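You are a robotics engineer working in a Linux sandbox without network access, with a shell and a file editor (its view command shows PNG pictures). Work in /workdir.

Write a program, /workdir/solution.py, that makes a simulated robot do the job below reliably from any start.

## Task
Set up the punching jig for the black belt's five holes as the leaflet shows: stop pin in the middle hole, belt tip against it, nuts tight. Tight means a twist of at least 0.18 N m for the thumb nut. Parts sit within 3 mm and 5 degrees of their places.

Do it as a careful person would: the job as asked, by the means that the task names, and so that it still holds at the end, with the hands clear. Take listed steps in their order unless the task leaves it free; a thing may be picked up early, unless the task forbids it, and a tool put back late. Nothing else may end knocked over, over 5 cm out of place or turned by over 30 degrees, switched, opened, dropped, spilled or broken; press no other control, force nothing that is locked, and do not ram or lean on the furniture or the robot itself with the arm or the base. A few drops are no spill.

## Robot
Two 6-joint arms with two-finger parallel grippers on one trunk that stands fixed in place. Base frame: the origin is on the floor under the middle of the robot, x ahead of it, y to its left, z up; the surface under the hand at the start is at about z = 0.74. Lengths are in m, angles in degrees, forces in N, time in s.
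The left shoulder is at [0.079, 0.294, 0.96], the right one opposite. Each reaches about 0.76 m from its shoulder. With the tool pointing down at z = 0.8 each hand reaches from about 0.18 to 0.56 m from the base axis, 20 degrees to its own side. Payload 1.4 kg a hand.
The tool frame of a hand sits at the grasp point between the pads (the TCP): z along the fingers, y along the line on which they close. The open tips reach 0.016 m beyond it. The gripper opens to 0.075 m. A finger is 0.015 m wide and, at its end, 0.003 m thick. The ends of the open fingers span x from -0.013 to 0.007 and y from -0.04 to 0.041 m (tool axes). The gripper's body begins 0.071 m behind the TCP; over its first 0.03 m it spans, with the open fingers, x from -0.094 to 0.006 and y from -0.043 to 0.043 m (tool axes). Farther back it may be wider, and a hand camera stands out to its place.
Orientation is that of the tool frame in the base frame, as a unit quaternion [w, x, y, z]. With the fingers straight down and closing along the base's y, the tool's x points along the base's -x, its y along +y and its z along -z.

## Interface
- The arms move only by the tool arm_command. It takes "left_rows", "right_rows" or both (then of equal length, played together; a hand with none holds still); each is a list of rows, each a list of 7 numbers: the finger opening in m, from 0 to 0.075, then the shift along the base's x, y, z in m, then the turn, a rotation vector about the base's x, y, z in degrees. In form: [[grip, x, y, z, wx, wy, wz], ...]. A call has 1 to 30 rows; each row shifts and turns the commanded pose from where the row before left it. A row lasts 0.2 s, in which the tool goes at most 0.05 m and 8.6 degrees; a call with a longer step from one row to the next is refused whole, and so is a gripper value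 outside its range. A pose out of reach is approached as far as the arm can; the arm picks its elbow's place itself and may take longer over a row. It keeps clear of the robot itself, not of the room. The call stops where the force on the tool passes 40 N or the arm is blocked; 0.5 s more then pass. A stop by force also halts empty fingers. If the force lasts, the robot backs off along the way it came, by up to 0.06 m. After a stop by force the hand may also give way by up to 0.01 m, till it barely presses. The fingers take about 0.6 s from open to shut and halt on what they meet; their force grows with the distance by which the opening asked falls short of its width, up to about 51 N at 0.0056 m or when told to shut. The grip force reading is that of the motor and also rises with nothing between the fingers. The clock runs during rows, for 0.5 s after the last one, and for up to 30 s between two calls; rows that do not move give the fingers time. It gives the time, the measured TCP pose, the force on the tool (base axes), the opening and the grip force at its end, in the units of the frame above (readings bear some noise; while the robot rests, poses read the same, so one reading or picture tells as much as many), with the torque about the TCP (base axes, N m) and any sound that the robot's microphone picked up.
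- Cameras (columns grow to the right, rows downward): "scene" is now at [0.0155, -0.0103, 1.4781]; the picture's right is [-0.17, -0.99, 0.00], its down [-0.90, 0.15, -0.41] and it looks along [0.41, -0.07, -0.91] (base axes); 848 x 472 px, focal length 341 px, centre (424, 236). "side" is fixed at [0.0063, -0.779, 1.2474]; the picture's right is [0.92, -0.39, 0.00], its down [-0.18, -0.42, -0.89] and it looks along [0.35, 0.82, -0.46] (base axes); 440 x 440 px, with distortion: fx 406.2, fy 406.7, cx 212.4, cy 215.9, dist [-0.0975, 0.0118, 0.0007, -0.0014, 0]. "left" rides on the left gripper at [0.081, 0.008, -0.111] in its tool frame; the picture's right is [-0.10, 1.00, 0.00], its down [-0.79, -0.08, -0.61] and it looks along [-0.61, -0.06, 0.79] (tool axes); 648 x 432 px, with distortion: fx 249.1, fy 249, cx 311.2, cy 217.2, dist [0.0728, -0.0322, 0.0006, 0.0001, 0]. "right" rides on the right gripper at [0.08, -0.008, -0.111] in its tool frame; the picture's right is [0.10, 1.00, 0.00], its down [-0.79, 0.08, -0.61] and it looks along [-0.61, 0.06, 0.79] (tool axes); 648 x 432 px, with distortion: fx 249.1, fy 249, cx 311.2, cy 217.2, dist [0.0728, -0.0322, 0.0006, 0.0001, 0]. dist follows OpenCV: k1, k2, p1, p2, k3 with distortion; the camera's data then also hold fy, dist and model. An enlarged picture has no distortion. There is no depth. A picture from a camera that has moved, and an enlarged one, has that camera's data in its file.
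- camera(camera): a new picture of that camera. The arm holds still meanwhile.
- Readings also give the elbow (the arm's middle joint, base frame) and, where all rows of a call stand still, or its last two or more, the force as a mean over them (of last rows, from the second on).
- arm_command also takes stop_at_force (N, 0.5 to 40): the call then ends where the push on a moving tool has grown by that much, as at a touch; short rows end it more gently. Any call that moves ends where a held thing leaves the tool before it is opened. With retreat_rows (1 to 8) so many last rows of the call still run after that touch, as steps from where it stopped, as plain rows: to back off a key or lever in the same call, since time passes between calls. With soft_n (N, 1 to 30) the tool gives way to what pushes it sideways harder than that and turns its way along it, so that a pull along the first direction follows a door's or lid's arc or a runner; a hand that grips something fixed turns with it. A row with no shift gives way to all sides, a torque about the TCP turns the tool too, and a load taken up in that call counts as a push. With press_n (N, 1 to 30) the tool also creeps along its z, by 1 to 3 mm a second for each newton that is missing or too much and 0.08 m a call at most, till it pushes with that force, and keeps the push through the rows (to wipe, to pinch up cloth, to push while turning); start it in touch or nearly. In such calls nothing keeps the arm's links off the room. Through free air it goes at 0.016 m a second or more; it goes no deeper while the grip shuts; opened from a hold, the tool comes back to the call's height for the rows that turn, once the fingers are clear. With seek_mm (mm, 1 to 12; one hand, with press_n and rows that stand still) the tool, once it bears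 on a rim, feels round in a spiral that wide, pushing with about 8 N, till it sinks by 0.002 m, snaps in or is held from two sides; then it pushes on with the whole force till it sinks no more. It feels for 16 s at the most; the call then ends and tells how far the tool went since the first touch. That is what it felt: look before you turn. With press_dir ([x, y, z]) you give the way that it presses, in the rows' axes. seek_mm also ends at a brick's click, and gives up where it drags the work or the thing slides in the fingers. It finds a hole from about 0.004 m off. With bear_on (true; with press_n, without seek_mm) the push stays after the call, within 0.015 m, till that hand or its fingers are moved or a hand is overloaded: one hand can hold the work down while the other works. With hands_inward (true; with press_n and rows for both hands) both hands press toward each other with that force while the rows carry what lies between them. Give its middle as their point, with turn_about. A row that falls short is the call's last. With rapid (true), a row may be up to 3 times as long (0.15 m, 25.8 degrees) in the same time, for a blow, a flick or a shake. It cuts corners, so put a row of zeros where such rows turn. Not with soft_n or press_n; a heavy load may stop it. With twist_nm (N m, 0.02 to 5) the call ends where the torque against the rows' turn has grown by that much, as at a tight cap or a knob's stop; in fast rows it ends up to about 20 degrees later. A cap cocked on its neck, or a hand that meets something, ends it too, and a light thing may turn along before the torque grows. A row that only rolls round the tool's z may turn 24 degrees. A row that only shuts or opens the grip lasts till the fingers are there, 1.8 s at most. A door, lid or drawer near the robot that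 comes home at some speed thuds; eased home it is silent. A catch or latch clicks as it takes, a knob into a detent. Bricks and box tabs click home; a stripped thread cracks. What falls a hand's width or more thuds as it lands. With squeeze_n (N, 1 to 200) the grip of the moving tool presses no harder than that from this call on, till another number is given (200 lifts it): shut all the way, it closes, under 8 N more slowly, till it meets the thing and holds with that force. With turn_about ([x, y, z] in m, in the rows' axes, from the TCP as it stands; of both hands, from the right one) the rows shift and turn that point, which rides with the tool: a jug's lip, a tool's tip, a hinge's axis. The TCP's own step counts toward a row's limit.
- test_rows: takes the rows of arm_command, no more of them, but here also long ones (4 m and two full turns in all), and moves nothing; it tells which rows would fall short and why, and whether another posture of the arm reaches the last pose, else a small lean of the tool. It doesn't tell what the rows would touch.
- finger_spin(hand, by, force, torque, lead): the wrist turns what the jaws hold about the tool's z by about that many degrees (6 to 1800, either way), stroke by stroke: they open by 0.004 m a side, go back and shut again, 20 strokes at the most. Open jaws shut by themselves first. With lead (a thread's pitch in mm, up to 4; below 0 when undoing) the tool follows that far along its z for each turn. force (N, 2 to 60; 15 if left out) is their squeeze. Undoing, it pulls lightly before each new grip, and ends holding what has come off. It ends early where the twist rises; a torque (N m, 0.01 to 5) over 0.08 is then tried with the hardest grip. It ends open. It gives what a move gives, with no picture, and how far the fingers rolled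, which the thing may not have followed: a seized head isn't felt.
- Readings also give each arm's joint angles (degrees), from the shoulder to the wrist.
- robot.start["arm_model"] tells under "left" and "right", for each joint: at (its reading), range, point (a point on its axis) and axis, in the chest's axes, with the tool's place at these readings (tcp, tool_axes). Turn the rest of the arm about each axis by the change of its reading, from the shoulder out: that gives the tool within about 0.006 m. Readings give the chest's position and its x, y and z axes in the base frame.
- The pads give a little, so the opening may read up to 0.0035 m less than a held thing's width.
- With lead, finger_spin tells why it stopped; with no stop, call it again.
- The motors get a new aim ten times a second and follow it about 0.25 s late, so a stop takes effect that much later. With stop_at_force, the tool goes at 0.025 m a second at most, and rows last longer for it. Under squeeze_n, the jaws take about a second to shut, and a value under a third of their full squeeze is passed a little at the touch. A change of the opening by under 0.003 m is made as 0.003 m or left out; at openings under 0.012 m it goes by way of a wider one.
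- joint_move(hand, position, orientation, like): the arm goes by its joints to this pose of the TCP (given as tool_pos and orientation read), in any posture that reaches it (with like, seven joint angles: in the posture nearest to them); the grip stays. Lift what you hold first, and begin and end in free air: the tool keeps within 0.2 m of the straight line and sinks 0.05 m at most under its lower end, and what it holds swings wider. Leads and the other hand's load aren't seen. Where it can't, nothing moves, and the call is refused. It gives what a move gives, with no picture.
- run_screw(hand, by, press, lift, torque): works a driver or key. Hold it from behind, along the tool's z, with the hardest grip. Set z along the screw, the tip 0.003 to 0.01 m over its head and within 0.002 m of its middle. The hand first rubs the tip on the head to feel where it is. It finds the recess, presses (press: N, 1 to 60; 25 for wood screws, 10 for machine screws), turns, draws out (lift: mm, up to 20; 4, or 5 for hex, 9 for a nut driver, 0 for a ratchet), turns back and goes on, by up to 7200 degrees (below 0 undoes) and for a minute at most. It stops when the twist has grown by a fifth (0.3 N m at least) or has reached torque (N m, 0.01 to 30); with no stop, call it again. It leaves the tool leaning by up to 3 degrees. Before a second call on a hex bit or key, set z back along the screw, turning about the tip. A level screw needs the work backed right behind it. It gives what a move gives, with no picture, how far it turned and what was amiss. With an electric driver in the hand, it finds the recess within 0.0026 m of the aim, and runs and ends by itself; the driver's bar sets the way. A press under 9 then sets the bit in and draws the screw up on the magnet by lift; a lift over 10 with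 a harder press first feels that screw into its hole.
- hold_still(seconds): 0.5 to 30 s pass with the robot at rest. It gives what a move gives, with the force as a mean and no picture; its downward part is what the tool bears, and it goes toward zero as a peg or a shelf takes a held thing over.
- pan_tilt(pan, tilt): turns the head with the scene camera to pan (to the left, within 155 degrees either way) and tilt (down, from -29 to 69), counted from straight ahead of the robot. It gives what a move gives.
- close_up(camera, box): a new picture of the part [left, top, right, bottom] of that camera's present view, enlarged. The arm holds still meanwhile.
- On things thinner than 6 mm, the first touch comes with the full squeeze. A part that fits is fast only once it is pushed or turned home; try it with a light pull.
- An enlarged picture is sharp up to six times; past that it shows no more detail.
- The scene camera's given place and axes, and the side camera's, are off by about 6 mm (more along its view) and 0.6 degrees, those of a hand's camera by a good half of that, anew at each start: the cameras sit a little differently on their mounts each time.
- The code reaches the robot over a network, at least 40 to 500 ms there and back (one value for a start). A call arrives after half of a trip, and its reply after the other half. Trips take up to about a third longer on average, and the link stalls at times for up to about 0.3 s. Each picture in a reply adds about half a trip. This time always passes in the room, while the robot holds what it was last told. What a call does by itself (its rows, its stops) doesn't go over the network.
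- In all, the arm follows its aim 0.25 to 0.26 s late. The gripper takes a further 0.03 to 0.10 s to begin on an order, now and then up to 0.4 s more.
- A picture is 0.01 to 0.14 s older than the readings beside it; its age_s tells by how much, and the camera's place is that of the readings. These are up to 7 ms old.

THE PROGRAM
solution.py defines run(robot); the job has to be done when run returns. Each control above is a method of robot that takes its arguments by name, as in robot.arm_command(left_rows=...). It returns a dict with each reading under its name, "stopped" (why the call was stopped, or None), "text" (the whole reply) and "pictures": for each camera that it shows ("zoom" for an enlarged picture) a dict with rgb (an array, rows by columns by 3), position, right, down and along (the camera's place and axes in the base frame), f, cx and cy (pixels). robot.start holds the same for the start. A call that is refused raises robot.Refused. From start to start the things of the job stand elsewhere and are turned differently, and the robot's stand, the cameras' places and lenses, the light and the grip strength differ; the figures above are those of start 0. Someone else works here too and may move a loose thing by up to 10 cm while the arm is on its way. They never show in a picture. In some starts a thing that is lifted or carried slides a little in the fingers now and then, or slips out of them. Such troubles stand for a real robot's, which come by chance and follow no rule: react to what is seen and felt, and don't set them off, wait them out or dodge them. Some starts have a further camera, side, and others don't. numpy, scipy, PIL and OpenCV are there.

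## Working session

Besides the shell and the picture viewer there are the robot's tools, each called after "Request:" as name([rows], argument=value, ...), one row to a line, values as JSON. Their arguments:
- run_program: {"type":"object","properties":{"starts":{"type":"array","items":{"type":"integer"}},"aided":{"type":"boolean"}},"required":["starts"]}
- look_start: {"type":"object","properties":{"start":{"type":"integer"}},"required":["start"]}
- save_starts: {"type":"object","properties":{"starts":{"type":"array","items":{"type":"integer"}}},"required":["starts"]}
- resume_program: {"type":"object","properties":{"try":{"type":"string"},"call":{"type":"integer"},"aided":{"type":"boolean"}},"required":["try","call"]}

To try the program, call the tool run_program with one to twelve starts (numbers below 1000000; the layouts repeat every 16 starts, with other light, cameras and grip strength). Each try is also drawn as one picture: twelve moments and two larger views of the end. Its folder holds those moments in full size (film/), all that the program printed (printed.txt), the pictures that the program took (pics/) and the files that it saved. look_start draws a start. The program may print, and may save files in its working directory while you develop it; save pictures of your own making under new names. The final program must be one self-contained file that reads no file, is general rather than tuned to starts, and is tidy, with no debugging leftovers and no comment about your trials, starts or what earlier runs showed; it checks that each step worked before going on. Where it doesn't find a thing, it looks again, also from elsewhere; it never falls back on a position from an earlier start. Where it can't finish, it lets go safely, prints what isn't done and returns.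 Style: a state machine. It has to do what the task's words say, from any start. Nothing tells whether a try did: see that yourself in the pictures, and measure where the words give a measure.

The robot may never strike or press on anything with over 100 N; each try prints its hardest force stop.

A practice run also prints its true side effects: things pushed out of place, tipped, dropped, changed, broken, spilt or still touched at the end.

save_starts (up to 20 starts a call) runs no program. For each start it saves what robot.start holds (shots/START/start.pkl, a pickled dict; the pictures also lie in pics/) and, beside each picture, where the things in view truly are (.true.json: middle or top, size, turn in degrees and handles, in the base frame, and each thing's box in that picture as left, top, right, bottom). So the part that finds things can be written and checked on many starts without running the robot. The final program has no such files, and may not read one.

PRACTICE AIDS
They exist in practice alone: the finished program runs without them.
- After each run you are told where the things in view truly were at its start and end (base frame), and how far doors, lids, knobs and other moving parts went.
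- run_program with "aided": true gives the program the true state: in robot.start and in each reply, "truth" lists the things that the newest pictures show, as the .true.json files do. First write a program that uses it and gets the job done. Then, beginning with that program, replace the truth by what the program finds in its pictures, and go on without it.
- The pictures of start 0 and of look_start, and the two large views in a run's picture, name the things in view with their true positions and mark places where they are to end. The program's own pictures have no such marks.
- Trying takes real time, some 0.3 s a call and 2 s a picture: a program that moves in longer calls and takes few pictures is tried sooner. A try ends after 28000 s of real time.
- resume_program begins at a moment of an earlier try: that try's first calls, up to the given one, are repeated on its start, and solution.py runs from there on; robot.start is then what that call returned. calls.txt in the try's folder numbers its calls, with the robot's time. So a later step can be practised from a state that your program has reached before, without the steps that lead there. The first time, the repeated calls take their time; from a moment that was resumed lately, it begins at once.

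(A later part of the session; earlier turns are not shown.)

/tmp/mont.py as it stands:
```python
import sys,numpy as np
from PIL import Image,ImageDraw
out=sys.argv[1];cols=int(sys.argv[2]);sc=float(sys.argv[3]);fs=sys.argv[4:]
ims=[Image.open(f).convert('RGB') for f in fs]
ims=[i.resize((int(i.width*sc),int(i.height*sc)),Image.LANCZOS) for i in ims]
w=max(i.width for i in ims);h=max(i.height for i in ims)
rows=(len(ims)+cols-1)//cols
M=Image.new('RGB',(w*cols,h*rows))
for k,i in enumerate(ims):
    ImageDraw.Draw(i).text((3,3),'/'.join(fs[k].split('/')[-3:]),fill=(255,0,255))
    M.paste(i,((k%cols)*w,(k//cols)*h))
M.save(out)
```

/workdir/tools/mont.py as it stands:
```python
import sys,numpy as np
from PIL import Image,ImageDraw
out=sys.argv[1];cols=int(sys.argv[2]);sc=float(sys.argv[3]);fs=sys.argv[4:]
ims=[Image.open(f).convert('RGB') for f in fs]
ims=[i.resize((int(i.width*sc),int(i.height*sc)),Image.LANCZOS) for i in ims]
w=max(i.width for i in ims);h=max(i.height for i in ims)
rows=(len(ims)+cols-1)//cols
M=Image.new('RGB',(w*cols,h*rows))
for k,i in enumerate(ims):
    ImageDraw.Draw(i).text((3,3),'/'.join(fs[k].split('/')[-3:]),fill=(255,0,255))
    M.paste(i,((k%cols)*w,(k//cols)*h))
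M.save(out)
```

```bash
cd /workdir; mkdir -p exp; cat > exp/base.py <<'E'
import numpy as np, pickle, os, time
from scipy.spatial.transform import Rotation as Rot
LOG=[]
class L:
    def __init__(s,r): s.r=r; s.start=r.start; s.Refused=r.Refused; s.last=r.start; s.n=0
    def __getattr__(s,n):
        f=getattr(s.r,n)
        def g(**k):
            o=f(**k); s.n+=1
            if 'left_tool_pos' in o: s.last=o
            LOG.append(dict(n=s.n,name=n,args=k,out={a:b for a,b in o.items() if a!='pictures'},state={a:b for a,b in s.last.items() if a!='pictures'}))
            return o
        return g
def pose(o,h):
    T=np.eye(4); q=o[h+'_orientation']; T[:3,:3]=Rot.from_quat([*q[1:],q[0]]).as_matrix(); T[:3,3]=o[h+'_tool_pos']; return T
def down(p,yaw=0,pitch=0,roll=0):
    T=np.eye(4); T[:3,:3]=Rot.from_euler('z',yaw,degrees=True).as_matrix()@np.diag([-1.,1,-1])@Rot.from_euler('yx',[pitch,roll],degrees=True).as_matrix(); T[:3,3]=p; return T
class Hand:
    def __init__(s,r,h): s.r=r; s.h=h; s.cmd=pose(r.start,h); s.g=r.start[h+'_grip_width']
    def go(s,T,g=None,v=0.03,w=8,still=1,**k):
        if g is not None: s.g=g
        d=T[:3,3]-s.cmd[:3,3]; rv=np.degrees(Rot.from_matrix(T[:3,:3]@s.cmd[:3,:3].T).as_rotvec())
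        n=int(max(1,np.ceil(np.linalg.norm(d)/v),np.ceil(np.linalg.norm(rv)/w)))
        rows=[[s.g,*(d/n),*(rv/n)]]*n+[[s.g,0,0,0,0,0,0]]*still
        rows=[[float(x) for x in r] for r in rows]
        while rows:
            o=s.r.arm_command(**{s.h+'_rows':rows[:30]},**k); rows=rows[30:]
            if o['stopped']: print('STOP',o['stopped']); s.cmd=pose(o,s.h); return o
        s.cmd=T.copy(); return o
def px(p,P):
    d=np.array(P)-p['position']
    return p['cx']+p['f']*d@p['right']/(d@p['along']),p['cy']+p['f']*d@p['down']/(d@p['along'])
def zoom(r,cam,p,P,k):
    u,v=px(p,P); H,W=p['rgb'].shape[:2]; w,h=W/k,H/k
    l=min(max(u-w/2,0),W-w);t=min(max(v-h/2,0),H-h)
    return r.close_up(camera=cam,box=[int(l),int(t),int(l+w),int(t+h)])['pictures']['zoom']
def save(): pickle.dump(LOG,open('log.pkl','wb'))
E
cat exp/base.py - > solution.py <<'E'
def run(robot):
    r=L(robot); l=Hand(r,'left'); R=Hand(r,'right')
    l.go(down([0.25,0.45,1.0]))
    r.pan_tilt(pan=0,tilt=57)
    p=r.camera(camera='scene')['pictures']['scene']
    for P in ([0.46,-0.04,0.75],[0.29,0.204,0.76],[0.312,-0.048,0.75],[0.508,0.242,0.75],[0.584,0.36,0.75],[0.52,-0.305,0.78],[0.37,-0.26,0.75]):
        zoom(r,'scene',p,P,5.5)
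    for pos,yaw in (([0.46,0.0,0.90],0),([0.46,0.04,0.85],-90),([0.46,-0.04,0.83],-90),([0.46,-0.1,0.87],-45),([0.30,0.2,0.85],0),([0.30,0.2,0.85],-80),([0.5,0.24,0.82],0),([0.56,0.35,0.82],-20)):
        o=l.go(down(pos,yaw)); print(o['left_tool_pos'],o['left_joint angles'])
        p=r.camera(camera='left')['pictures']['left']
        print(r.n,pos,yaw)
        zoom(r,'left',p,[pos[0],pos[1],0.76],2)
    l.go(down([0.35,0.2,0.95]))
    for g in (0.075,0.03,0.0):
        l.go(l.cmd,g=g,still=4)
        p=r.camera(camera='left')['pictures']['left']
        zoom(r,'left',p,l.cmd[:3,3],3)
    # look at the left fingers from the scene camera and the side
    for yaw,pitch,g in ((0,-60,0.075),(0,-60,0.0),(-60,-60,0.03)):
        l.go(down([0.40,0.1,0.95],yaw,pitch),g=g,still=3)
        p=r.camera(camera='scene')['pictures']['scene']
        zoom(r,'scene',p,l.cmd[:3,3]-0.04*l.cmd[:3,2],4)
        p=r.camera(camera='side')['pictures']['side']
        zoom(r,'side',p,l.cmd[:3,3]-0.04*l.cmd[:3,2],4)
    l.go(down([0.25,0.45,1.0]))
    for pos,yaw in (([0.46,-0.1,0.88],0),([0.46,-0.06,0.85],90),([0.50,-0.3,0.88],0),([0.52,-0.3,0.87],90),([0.37,-0.26,0.80],0),([0.33,-0.12,0.86],70)):
        o=R.go(down(pos,yaw)); print(o['right_tool_pos'],o['right_joint angles'])
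        p=r.camera(camera='right')['pictures']['right']
        print(r.n,pos,yaw)
        zoom(r,'right',p,[pos[0],pos[1],0.76],2)
    save()
E
```

```text
(no output)
```

Request:
run_program(starts=[1])

```text
start 1: the program ran to its end; ended at 77 s after 78 calls; force stops 0; side effects: none; picture: runs/005_start1/film.png
truly, at the start (base frame, m): punching pad middle [0.584, 0.36, 0.745], turned 162.0 degrees; stop pin middle [0.381, -0.285, 0.748], turned 100.0 degrees; pointed belt blank middle [0.312, -0.048, 0.77], turned -71.0 degrees; punch guide middle [0.291, 0.204, 0.754], turned 70.0 degrees; drive punch middle [0.52, -0.233, 0.782], turned -90.0 degrees; drive punch middle [0.52, -0.269, 0.782], turned -90.0 degrees; drive punch middle [0.52, -0.305, 0.782], turned -90.0 degrees; drive punch middle [0.52, -0.341, 0.782], turned -90.0 degrees; drive punch middle [0.52, -0.377, 0.782], turned -90.0 degrees; striking bar middle [0.508, 0.242, 0.749], turned 180.0 degrees; thumb nut middle [0.348, -0.248, 0.747], turned 101.0 degrees; thumb nut middle [0.284, -0.227, 0.747], turned -111.0 degrees; brass buckle prong middle [0.332, -0.554, 0.751], turned to -0.0 degrees (shut 0.0, open 75.0); brass buckle middle [0.337, -0.598, 0.744], turned -84.0 degrees; belt keeper middle [0.455, -0.57, 0.747], turned -75.0 degrees; leather washer middle [0.335, 0.433, 0.745], turned -90.0 degrees
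truly, at the end (base frame, m): punching pad middle [0.584, 0.36, 0.745], turned 162.0 degrees; stop pin middle [0.381, -0.285, 0.748], turned 100.0 degrees; pointed belt blank middle [0.312, -0.048, 0.77], turned -71.0 degrees; punch guide middle [0.291, 0.204, 0.754], turned 70.0 degrees; drive punch middle [0.52, -0.233, 0.782], turned -90.0 degrees; drive punch middle [0.52, -0.269, 0.782], turned -90.0 degrees; drive punch middle [0.52, -0.305, 0.782], turned -90.0 degrees; drive punch middle [0.52, -0.341, 0.782], turned -90.0 degrees; drive punch middle [0.52, -0.377, 0.782], turned -90.0 degrees; striking bar middle [0.508, 0.242, 0.749], turned 180.0 degrees; thumb nut middle [0.348, -0.248, 0.747], turned 101.0 degrees; thumb nut middle [0.284, -0.227, 0.747], turned -111.0 degrees; leather washer middle [0.335, 0.561, 0.745], turned -90.0 degrees; leather washer middle [0.335, 0.497, 0.745], turned -90.0 degrees; leather washer middle [0.335, 0.625, 0.745], turned -90.0 degrees; leather washer middle [0.335, 0.433, 0.745], turned -90.0 degrees
truly, parts that move: brass buckle prong turns from 0 (shut) to 75 (open) degrees: -0 at the start, -0 to -0 on the way, -0 at the end
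[0.4387, 0.0431, 0.9077] [31.2, 59.0, 0.0, 32.8, 87.7, 89.5, 30.9]
12 [0.46, 0.0, 0.9] 0
[0.4399, 0.0829, 0.8582] [34.4, 47.1, 0.0, 66.1, 67.1, 89.8, -55.3]
15 [0.46, 0.04, 0.85] -90
[0.4388, 0.0017, 0.8379] [42.0, 64.2, 0.0, 38.8, 76.9, 89.7, -48.1]
18 [0.46, -0.04, 0.83] -90
[0.4398, -0.008, 0.8451] [42.2, 72.9, 0.0, 19.8, 86.7, 89.6, -40.1]
21 [0.46, -0.1, 0.87] -45
[0.2778, 0.2937, 0.8228] [7.4, 8.4, 0.0, 134.1, 37.5, 89.9, -29.8]
24 [0.3, 0.2, 0.85] 0
[0.2785, 0.2929, 0.8244] [12.9, -2.7, 0.0, 145.5, 37.2, 89.7, -104.1]
27 [0.3, 0.2, 0.85] -80
[0.479, 0.3329, 0.7949] [-0.8, 48.8, 0.0, 77.9, 52.6, 89.9, -38.2]
30 [0.5, 0.24, 0.82] 0
[0.5393, 0.4423, 0.7938] [-11.9, 67.1, 0.0, 43.2, 69.6, 89.7, -68.8]
33 [0.56, 0.35, 0.82] -20
[0.4575, -0.0963, 0.8799] [24.7, 53.8, 0.0, 49.0, 77.0, 89.9, 24.6]
62 [0.46, -0.1, 0.88] 0
[0.4578, -0.0598, 0.8491] [35.5, 55.6, 0.0, 52.7, 71.7, 89.9, -54.2]
65 [0.46, -0.06, 0.85] 90
[0.4988, -0.2998, 0.8786] [0.0, 52.6, 0.0, 51.4, 75.8, 90.0, -0.1]
68 [0.5, -0.3, 0.88] 0
[0.5195, -0.2992, 0.8686] [5.5, 46.7, 0.0, 64.3, 69.2, 89.9, -84.4]
71 [0.52, -0.3, 0.87] 90
[0.3697, -0.2612, 0.7998] [6.2, 30.1, 0.0, 109.7, 40.3, 89.8, 5.9]
74 [0.37, -0.26, 0.8] 0
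[0.3285, -0.12, 0.8601] [37.9, 24.1, 0.0, 103.1, 52.7, 89.8, -31.9]
77 [0.33, -0.12, 0.86] 70
```

```bash
cd /workdir; P=runs/005_start1/pics; ls $P | grep png | tr '\n' ' '; python3 tools/mont.py /tmp/m.png 3 0.9 $P/015_left.png $P/016_zoom.png $P/018_left.png $P/019_zoom.png $P/030_left.png $P/031_zoom.png  $P/038_zoom.png $P/041_zoom.png $P/044_zoom.png; python3 -c "
import pickle
L=pickle.load(open('runs/005_start1/log.pkl','rb'))
print(L[0]['out']['text'])
"
```

```text
000_left.png 000_right.png 000_scene.png 000_side.png 003_scene.png 004_zoom.png 005_zoom.png 006_zoom.png 007_zoom.png 008_zoom.png 009_zoom.png 010_zoom.png 013_left.png 014_zoom.png 016_left.png 017_zoom.png 020_left.png 021_zoom.png 023_left.png 024_zoom.png 027_left.png 028_zoom.png 030_left.png 031_zoom.png 034_left.png 035_zoom.png 037_left.png 038_zoom.png 042_left.png 043_zoom.png 045_left.png 046_zoom.png 049_left.png 050_zoom.png 052_scene.png 053_zoom.png 054_side.png 055_zoom.png 057_scene.png 058_zoom.png 059_side.png 060_zoom.png 062_scene.png 063_zoom.png 064_side.png 065_zoom.png 069_right.png 070_zoom.png 072_right.png 073_zoom.png 076_right.png 077_zoom.png 079_right.png 080_zoom.png 083_right.png 084_zoom.png 086_right.png 087_zoom.png clock: 2.9
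left_tool_pos: [0.2512, 0.4535, 0.9986]
left_orientation: [0.0, 0.0, 1.0, 0.002]
left_ft_force: [-1.8, -1.1, -2.3]
left_torque: [0.04, 0.02, 0.01]
left_grip_width: 0.075
left_gripper_force: 0.1
left_joint angles: [-33.1, 1.9, 0.0, 98.5, 79.6, 90.1, -33.0]
left_elbow: [0.084, 0.3161, 1.2241]
right_tool_pos: [0.2878, -0.418, 0.9796]
right_orientation: [-0.001, 0.001, 1.0, -0.003]
right_ft_force: [-0.2, -0.7, 0.8]
right_torque: [0.0, 0.02, -0.04]
right_grip_width: 0.075
right_gripper_force: 0.0
right_joint angles: [-23.3, 5.1, 0.0, 99.3, 75.5, 90.3, -23.2]
right_elbow: [0.0999, -0.317, 1.223]
left joints allow a turn about the tool's z of: [80.0, -160.0]
chest position: [-0.0, -0.0, 0.9601]
chest axes: [[1.0, 0.0, 0.0], [0.0, 1.0, 0.0], [0.0, 0.0, 1.0]]
head pan, tilt: [4.7, 62.0]Traceback (most recent call last):
  File "/workdir/tools/mont.py", line 4, in <module>
    ims=[Image.open(f).convert('RGB') for f in fs]
         ~~~~~~~~~~^^^
    fp = builtins.open(filename, "rb")
FileNotFoundError: [Errno 2] No such file or directory: 'runs/005_start1/pics/015_left.png'
```

View /tmp/m.png

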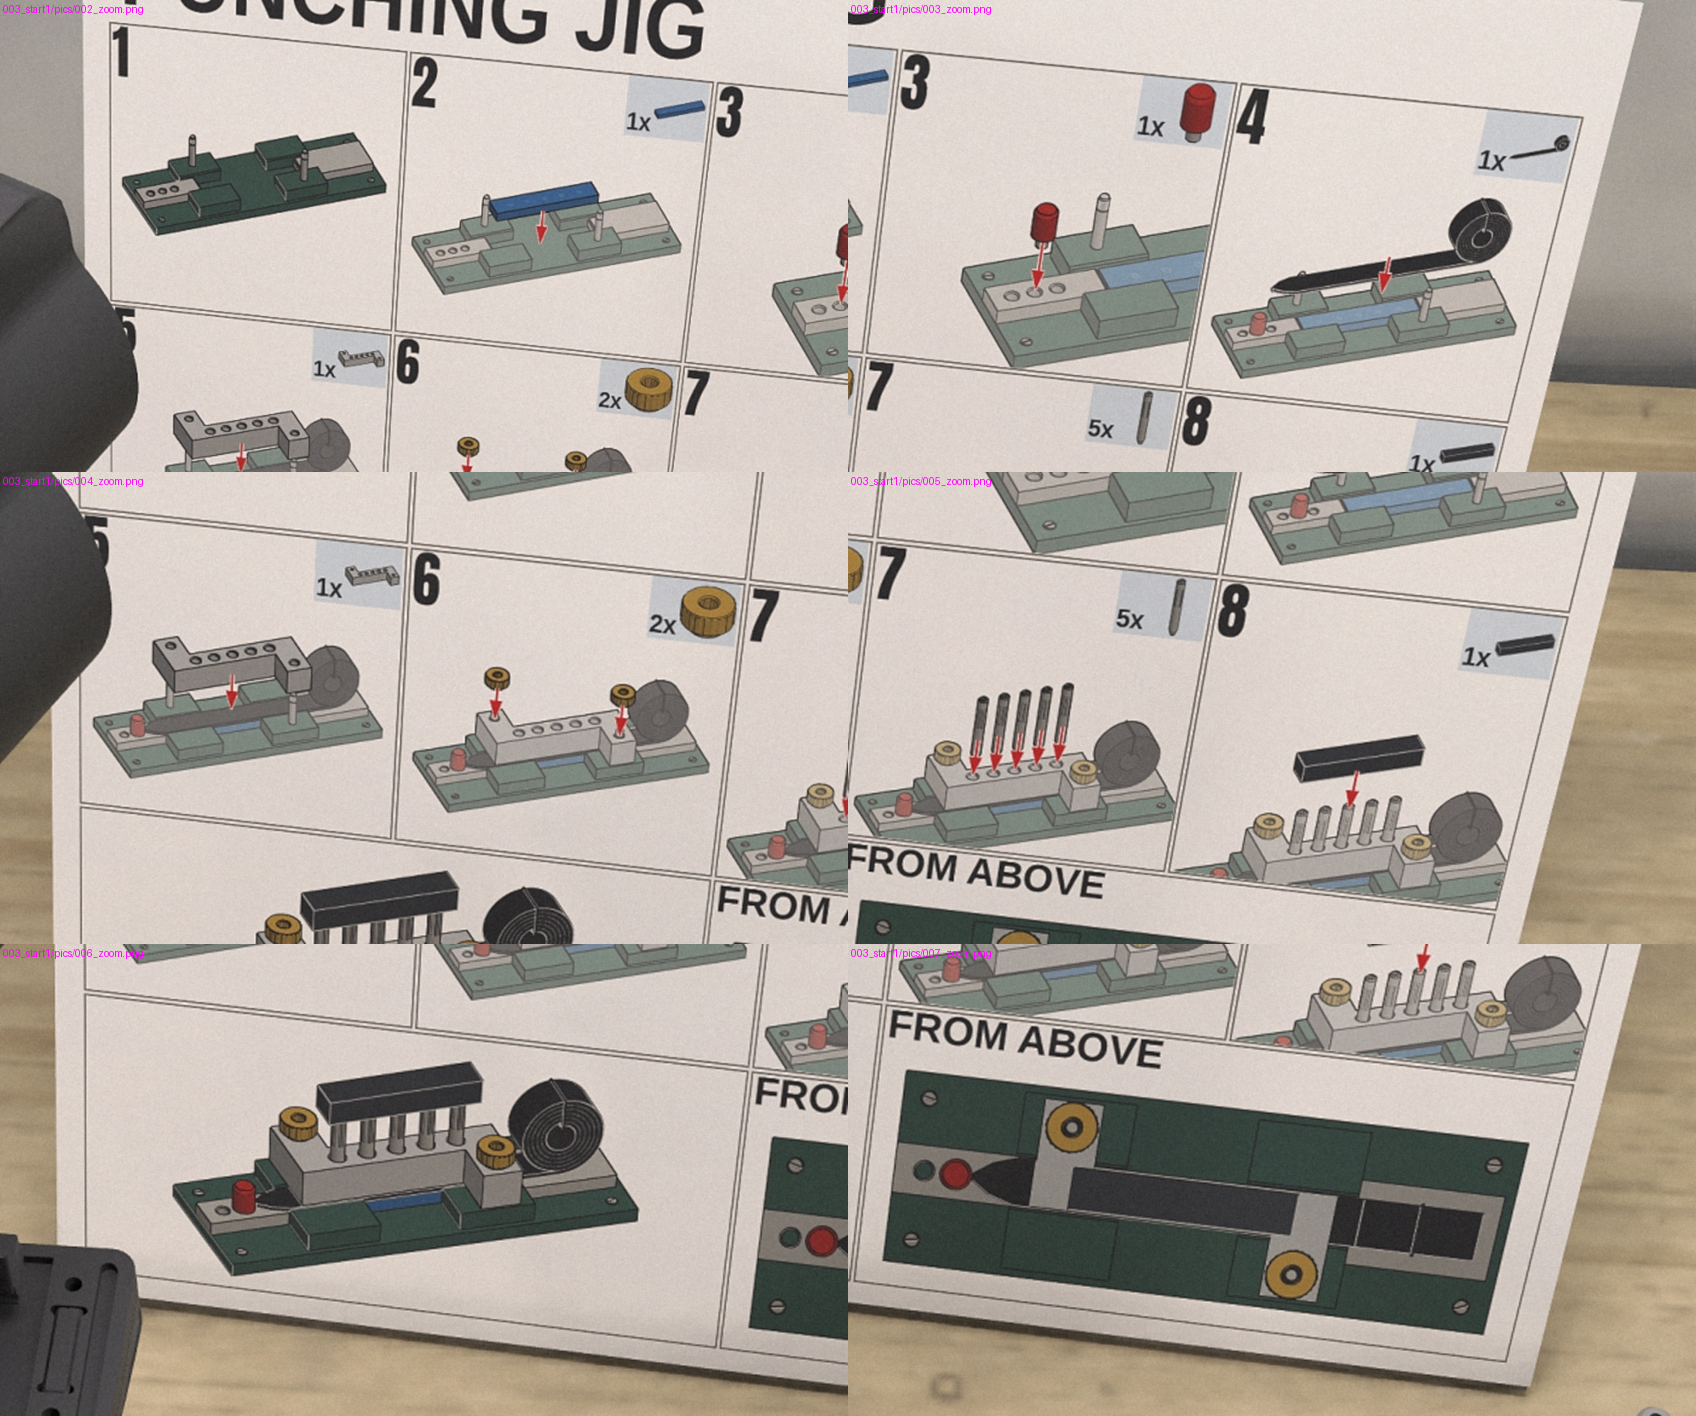

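```bash
cd /workdir; P=runs/005_start1/pics; python3 tools/mont.py /tmp/m.png 3 0.85 $P/016_left.png $P/020_left.png $P/021_zoom.png $P/043_zoom.png  $P/046_zoom.png $P/050_zoom.png $P/077_zoom.png $P/080_zoom.png $P/084_zoom.png && python3 tools/mont.py /tmp/n.png 3 0.7 $P/053_zoom.png $P/058_zoom.png $P/063_zoom.png $P/055_zoom.png $P/060_zoom.png $P/065_zoom.png
```

```text
(no output)
```

View /tmp/m.png

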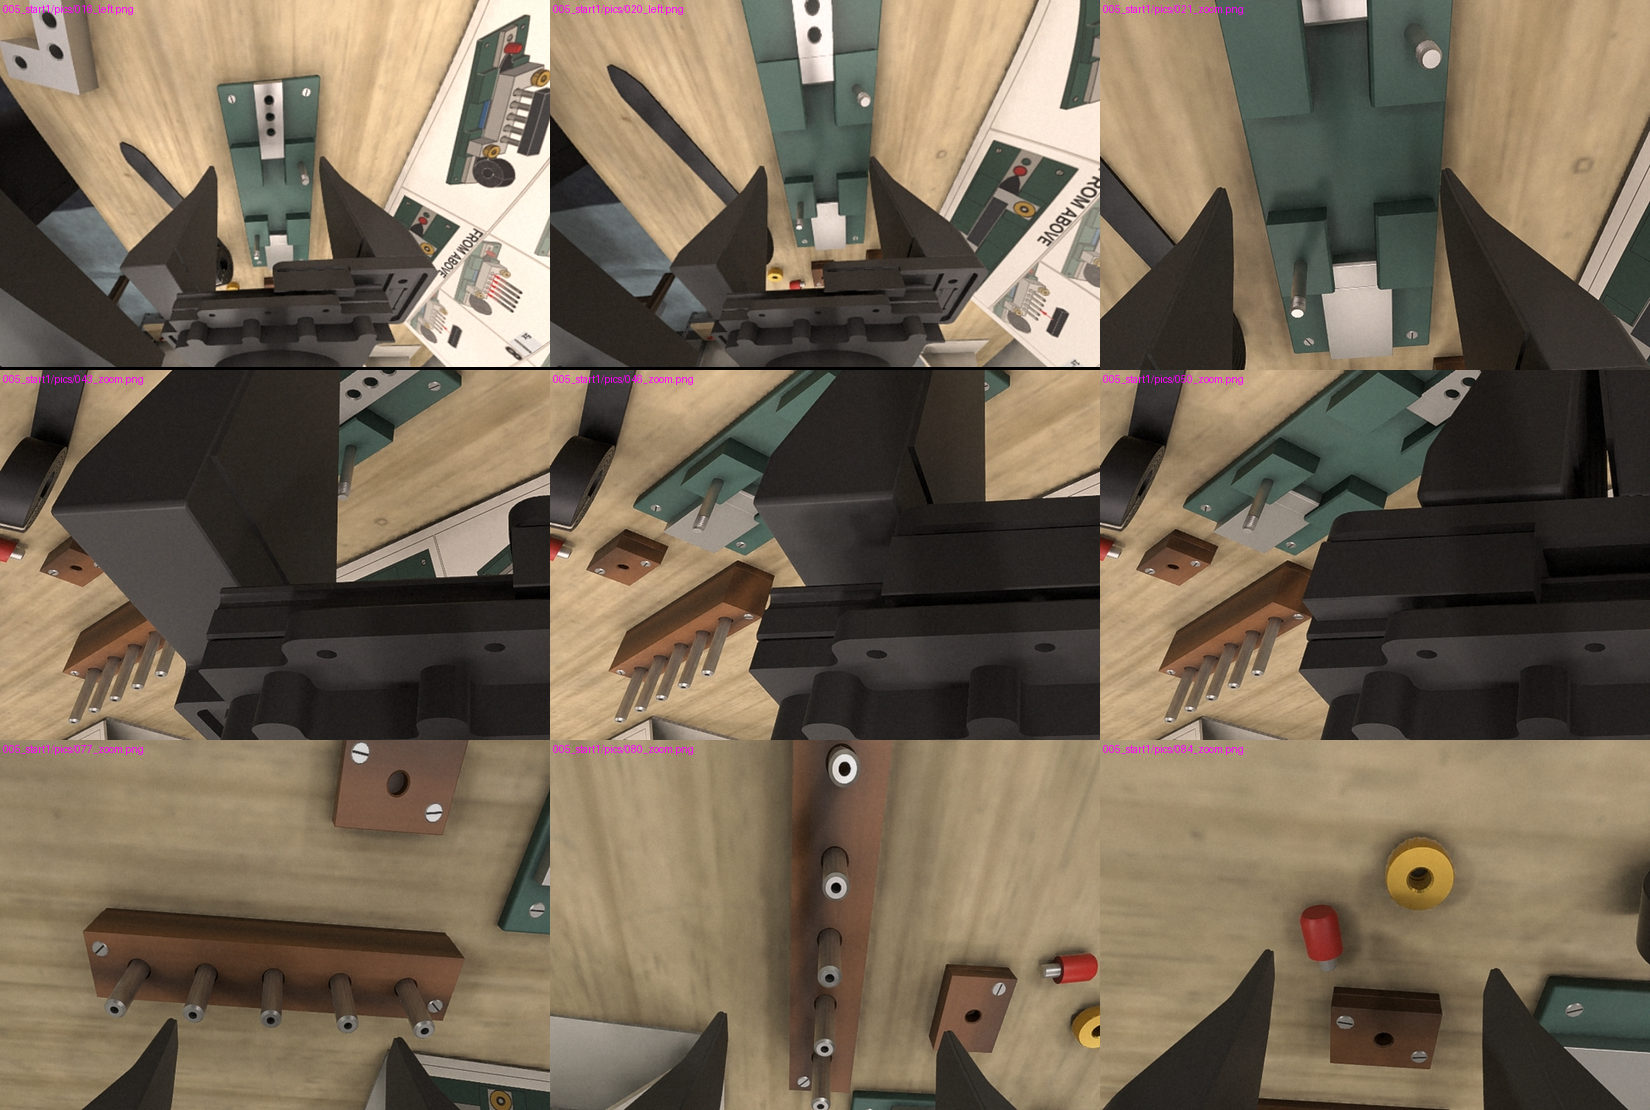

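View /tmp/n.png

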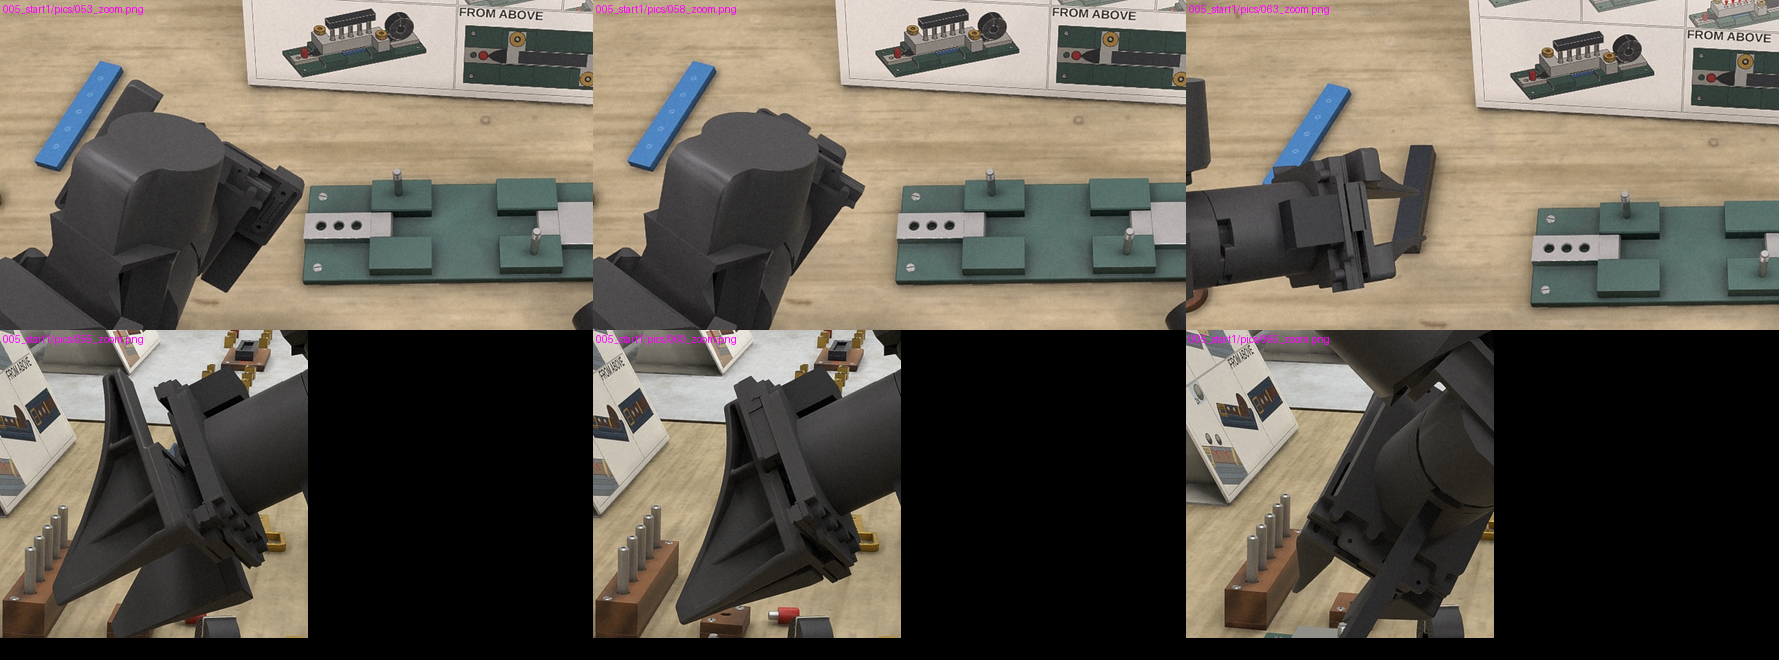

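```bash
cd /workdir
cat > /tmp/bp.py <<'E'
import json,numpy as np
def bp(f,u,v,z):
    c=json.load(open(f)); d=np.array(c['along'])+np.array(c['right'])*(u-c['cx'])/c['f']+np.array(c['down'])*(v-c['cy'])/c['f']
    p=np.array(c['position']); return ((p+d*(z-p[2])/d[2])*1000).round(1)
f='runs/003_start1/pics/008_zoom.json'
for n,u,v,z in [('plate FL',70,115,.75),('plate FR',775,155,.75),('plate NR',785,362,.75),('plate NL',44,318,.75),('plate NR foot',783,370,.74),
 ('screw',96,139,.75),('screw',744,177,.75),('screw',751,332,.75),('screw',75,290,.75),
 ('h1',89,201,.76),('h2',127,203,.76),('h3',165,206,.76),('strip FL',57,172,.76),('strip NL',51,227,.76),('strip FR',244,183,.76),
 ('blk1 FL',205,111,.764),('blk1 FR',334,119,.764),('blk1 NR',331,185,.764),('blk1 NR foot',332,198,.75),
 ('blk2 FL',192,235,.764),('blk2 FR',325,241,.764),('blk2 NR',322,308,.764),('blk2 NR foot',321,322,.75),
 ('blk3 FL',476,127,.764),('blk3 FR',605,134,.764),('blk3 NL',474,195,.764),
 ('blk4 FL',472,250,.764),('blk4 NR',606,326,.764),
 ('rest FL',605,187,.76),('rest FR',773,197,.76),('rest NR',777,289,.76),('neck',558,203,.76),
 ('stud foot',261,144,.764),('stud top',261,94,.81),('stud foot',546,290,.764),('stud top',555,246,.81)]:
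    print(n,bp(f,u,v,z))
f='runs/003_start1/pics/009_zoom.json'
for n,u,v,z in [('rack FL',1084,70,.775),('rack FR',1447,91,.775),('rack NR',1457,150,.775),('rack NL',1087,129,.775),('foot',1072,162,.74),('foot',1428,183,.74),('p0',1156,56,.818),('p4',1438,71,.818),('hole',1134,101,.775),
  ('blk',1127,234,.755),('blk',1225,239,.755),('blk',1232,298,.755),('blk foot',1228,314,.74),('hole',1178,267,.755)]:
    print(n,bp(f,u-848,v,z))
f='runs/003_start1/pics/010_zoom.json'
G=[bp(f,u,v-472,.768) for u,v in [(262,563),(314,586),(279,644),(516,751),(453,865),(394,838),(430,772),(195,664),(274,597),(267,668),(310,687),(352,707),(396,726),(440,746),(437,823)]]
G=np.array(G)[:,:2]; c=G[11]; d=G[13]-G[9]; d/=np.linalg.norm(d); print(c,np.degrees(np.arctan2(d[1],d[0]))); print(((G-c)@np.array([d,[-d[1],d[0]]]).T).round(1))
f='runs/003_start1/pics/011_zoom.json'
G=[bp(f,u-848,v-472,.744) for u,v in [(902,826),(907,818),(925,800),(955,781),(1422,660),(1445,718),(972,845),(935,843),(908,835)]]
G=np.array(G)[:,:2]; c=np.array([312,-48]); d=np.array([np.cos(np.radians(-71)),np.sin(np.radians(-71))]);print(((G-c)@np.array([d,[-d[1],d[0]]]).T).round(1))
E
python3 /tmp/bp.py
```

```text
plate FL [487.  129.4 750. ]
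plate FR [ 491.6 -174.1  750. ]
plate NR [ 392.8 -174.6  750. ]
plate NL [388.  127.4 750. ]
plate NR foot [ 394.1 -176.1  740. ]
screw [475.7 116.7 750. ]
screw [ 479.4 -160.6  750. ]
screw [ 405.3 -161.3  750. ]
screw [401.9 116.3 750. ]
h1 [439.  114.3 760. ]
h2 [439.3  98.4 760. ]
h3 [439.2  82.5 760. ]
strip FL [451.9 129.5 760. ]
strip NL [425.3 128.5 760. ]
strip FR [453.   50.7 760. ]
blk1 FL [484.8  70.1 764. ]
blk1 FR [485.2  15.1 764. ]
blk1 NR [452.6  14.2 764. ]
blk1 NR foot [454.7  13.5 750. ]
blk2 FL [424.   69.5 764. ]
blk2 FR [425.7  14.9 764. ]
blk2 NR [394.7  13.9 764. ]
blk2 NR foot [395.5  14.1 750. ]
blk3 FL [486.2 -45.1 764. ]
blk3 FR [487.1 -99.5 764. ]
blk3 NL [452.6 -45.3 764. ]
blk4 FL [426.4 -45.4 764. ]
blk4 NR [ 395.9 -100.2  764. ]
rest FL [ 463.4 -100.2  760. ]
rest FR [ 464.3 -170.1  760. ]
rest NR [ 420.7 -170.2  760. ]
neck [454.  -80.7 760. ]
stud foot [470.3  44.9 764. ]
stud top [464.9  44.4 810. ]
stud foot [410.3 -75.9 764. ]
stud top [404.8 -73.8 810. ]
rack FL [ 537.1 -201.7  775. ]
rack FR [ 539.3 -397.8  775. ]
rack NR [ 501.3 -397.   775. ]
rack NL [ 498.5 -201.2  775. ]
foot [ 499.4 -201.9  740. ]
foot [ 501.9 -397.4  740. ]
p0 [ 517.6 -226.7  818. ]
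p4 [ 520.  -370.7  818. ]
hole [ 518.8 -227.6  775. ]
blk [ 446.9 -224.6  755. ]
blk [ 448.1 -276.3  755. ]
blk [ 412.9 -276.6  755. ]
blk foot [ 411.2 -279.4  740. ]
hole [ 429. -250.  755.]
[284.7 206.5] -109.86033402554558
[[-73.6  43.5]
 [-46.   43.4]
 [-45.2  12.3]
 [ 75.   11.9]
 [ 74.9 -43.4]
 [ 46.6 -43.6]
 [ 45.8 -11.8]
 [-73.9 -11.4]
 [-59.5  31.1]
 [-43.8   0.2]
 [-21.7   0.3]
 [  0.    0. ]
 [ 22.    0.3]
 [ 43.9   0.2]
 [ 59.9 -30.4]]
[[-130.4   -4. ]
 [-128.1   -1.5]
 [-120.3    3.5]
 [-108.3    7.8]
 [  69.8   11. ]
 [  70.4  -12.8]
 [-107.9  -16.9]
 [-120.5  -13. ]
 [-129.    -7.7]]
```

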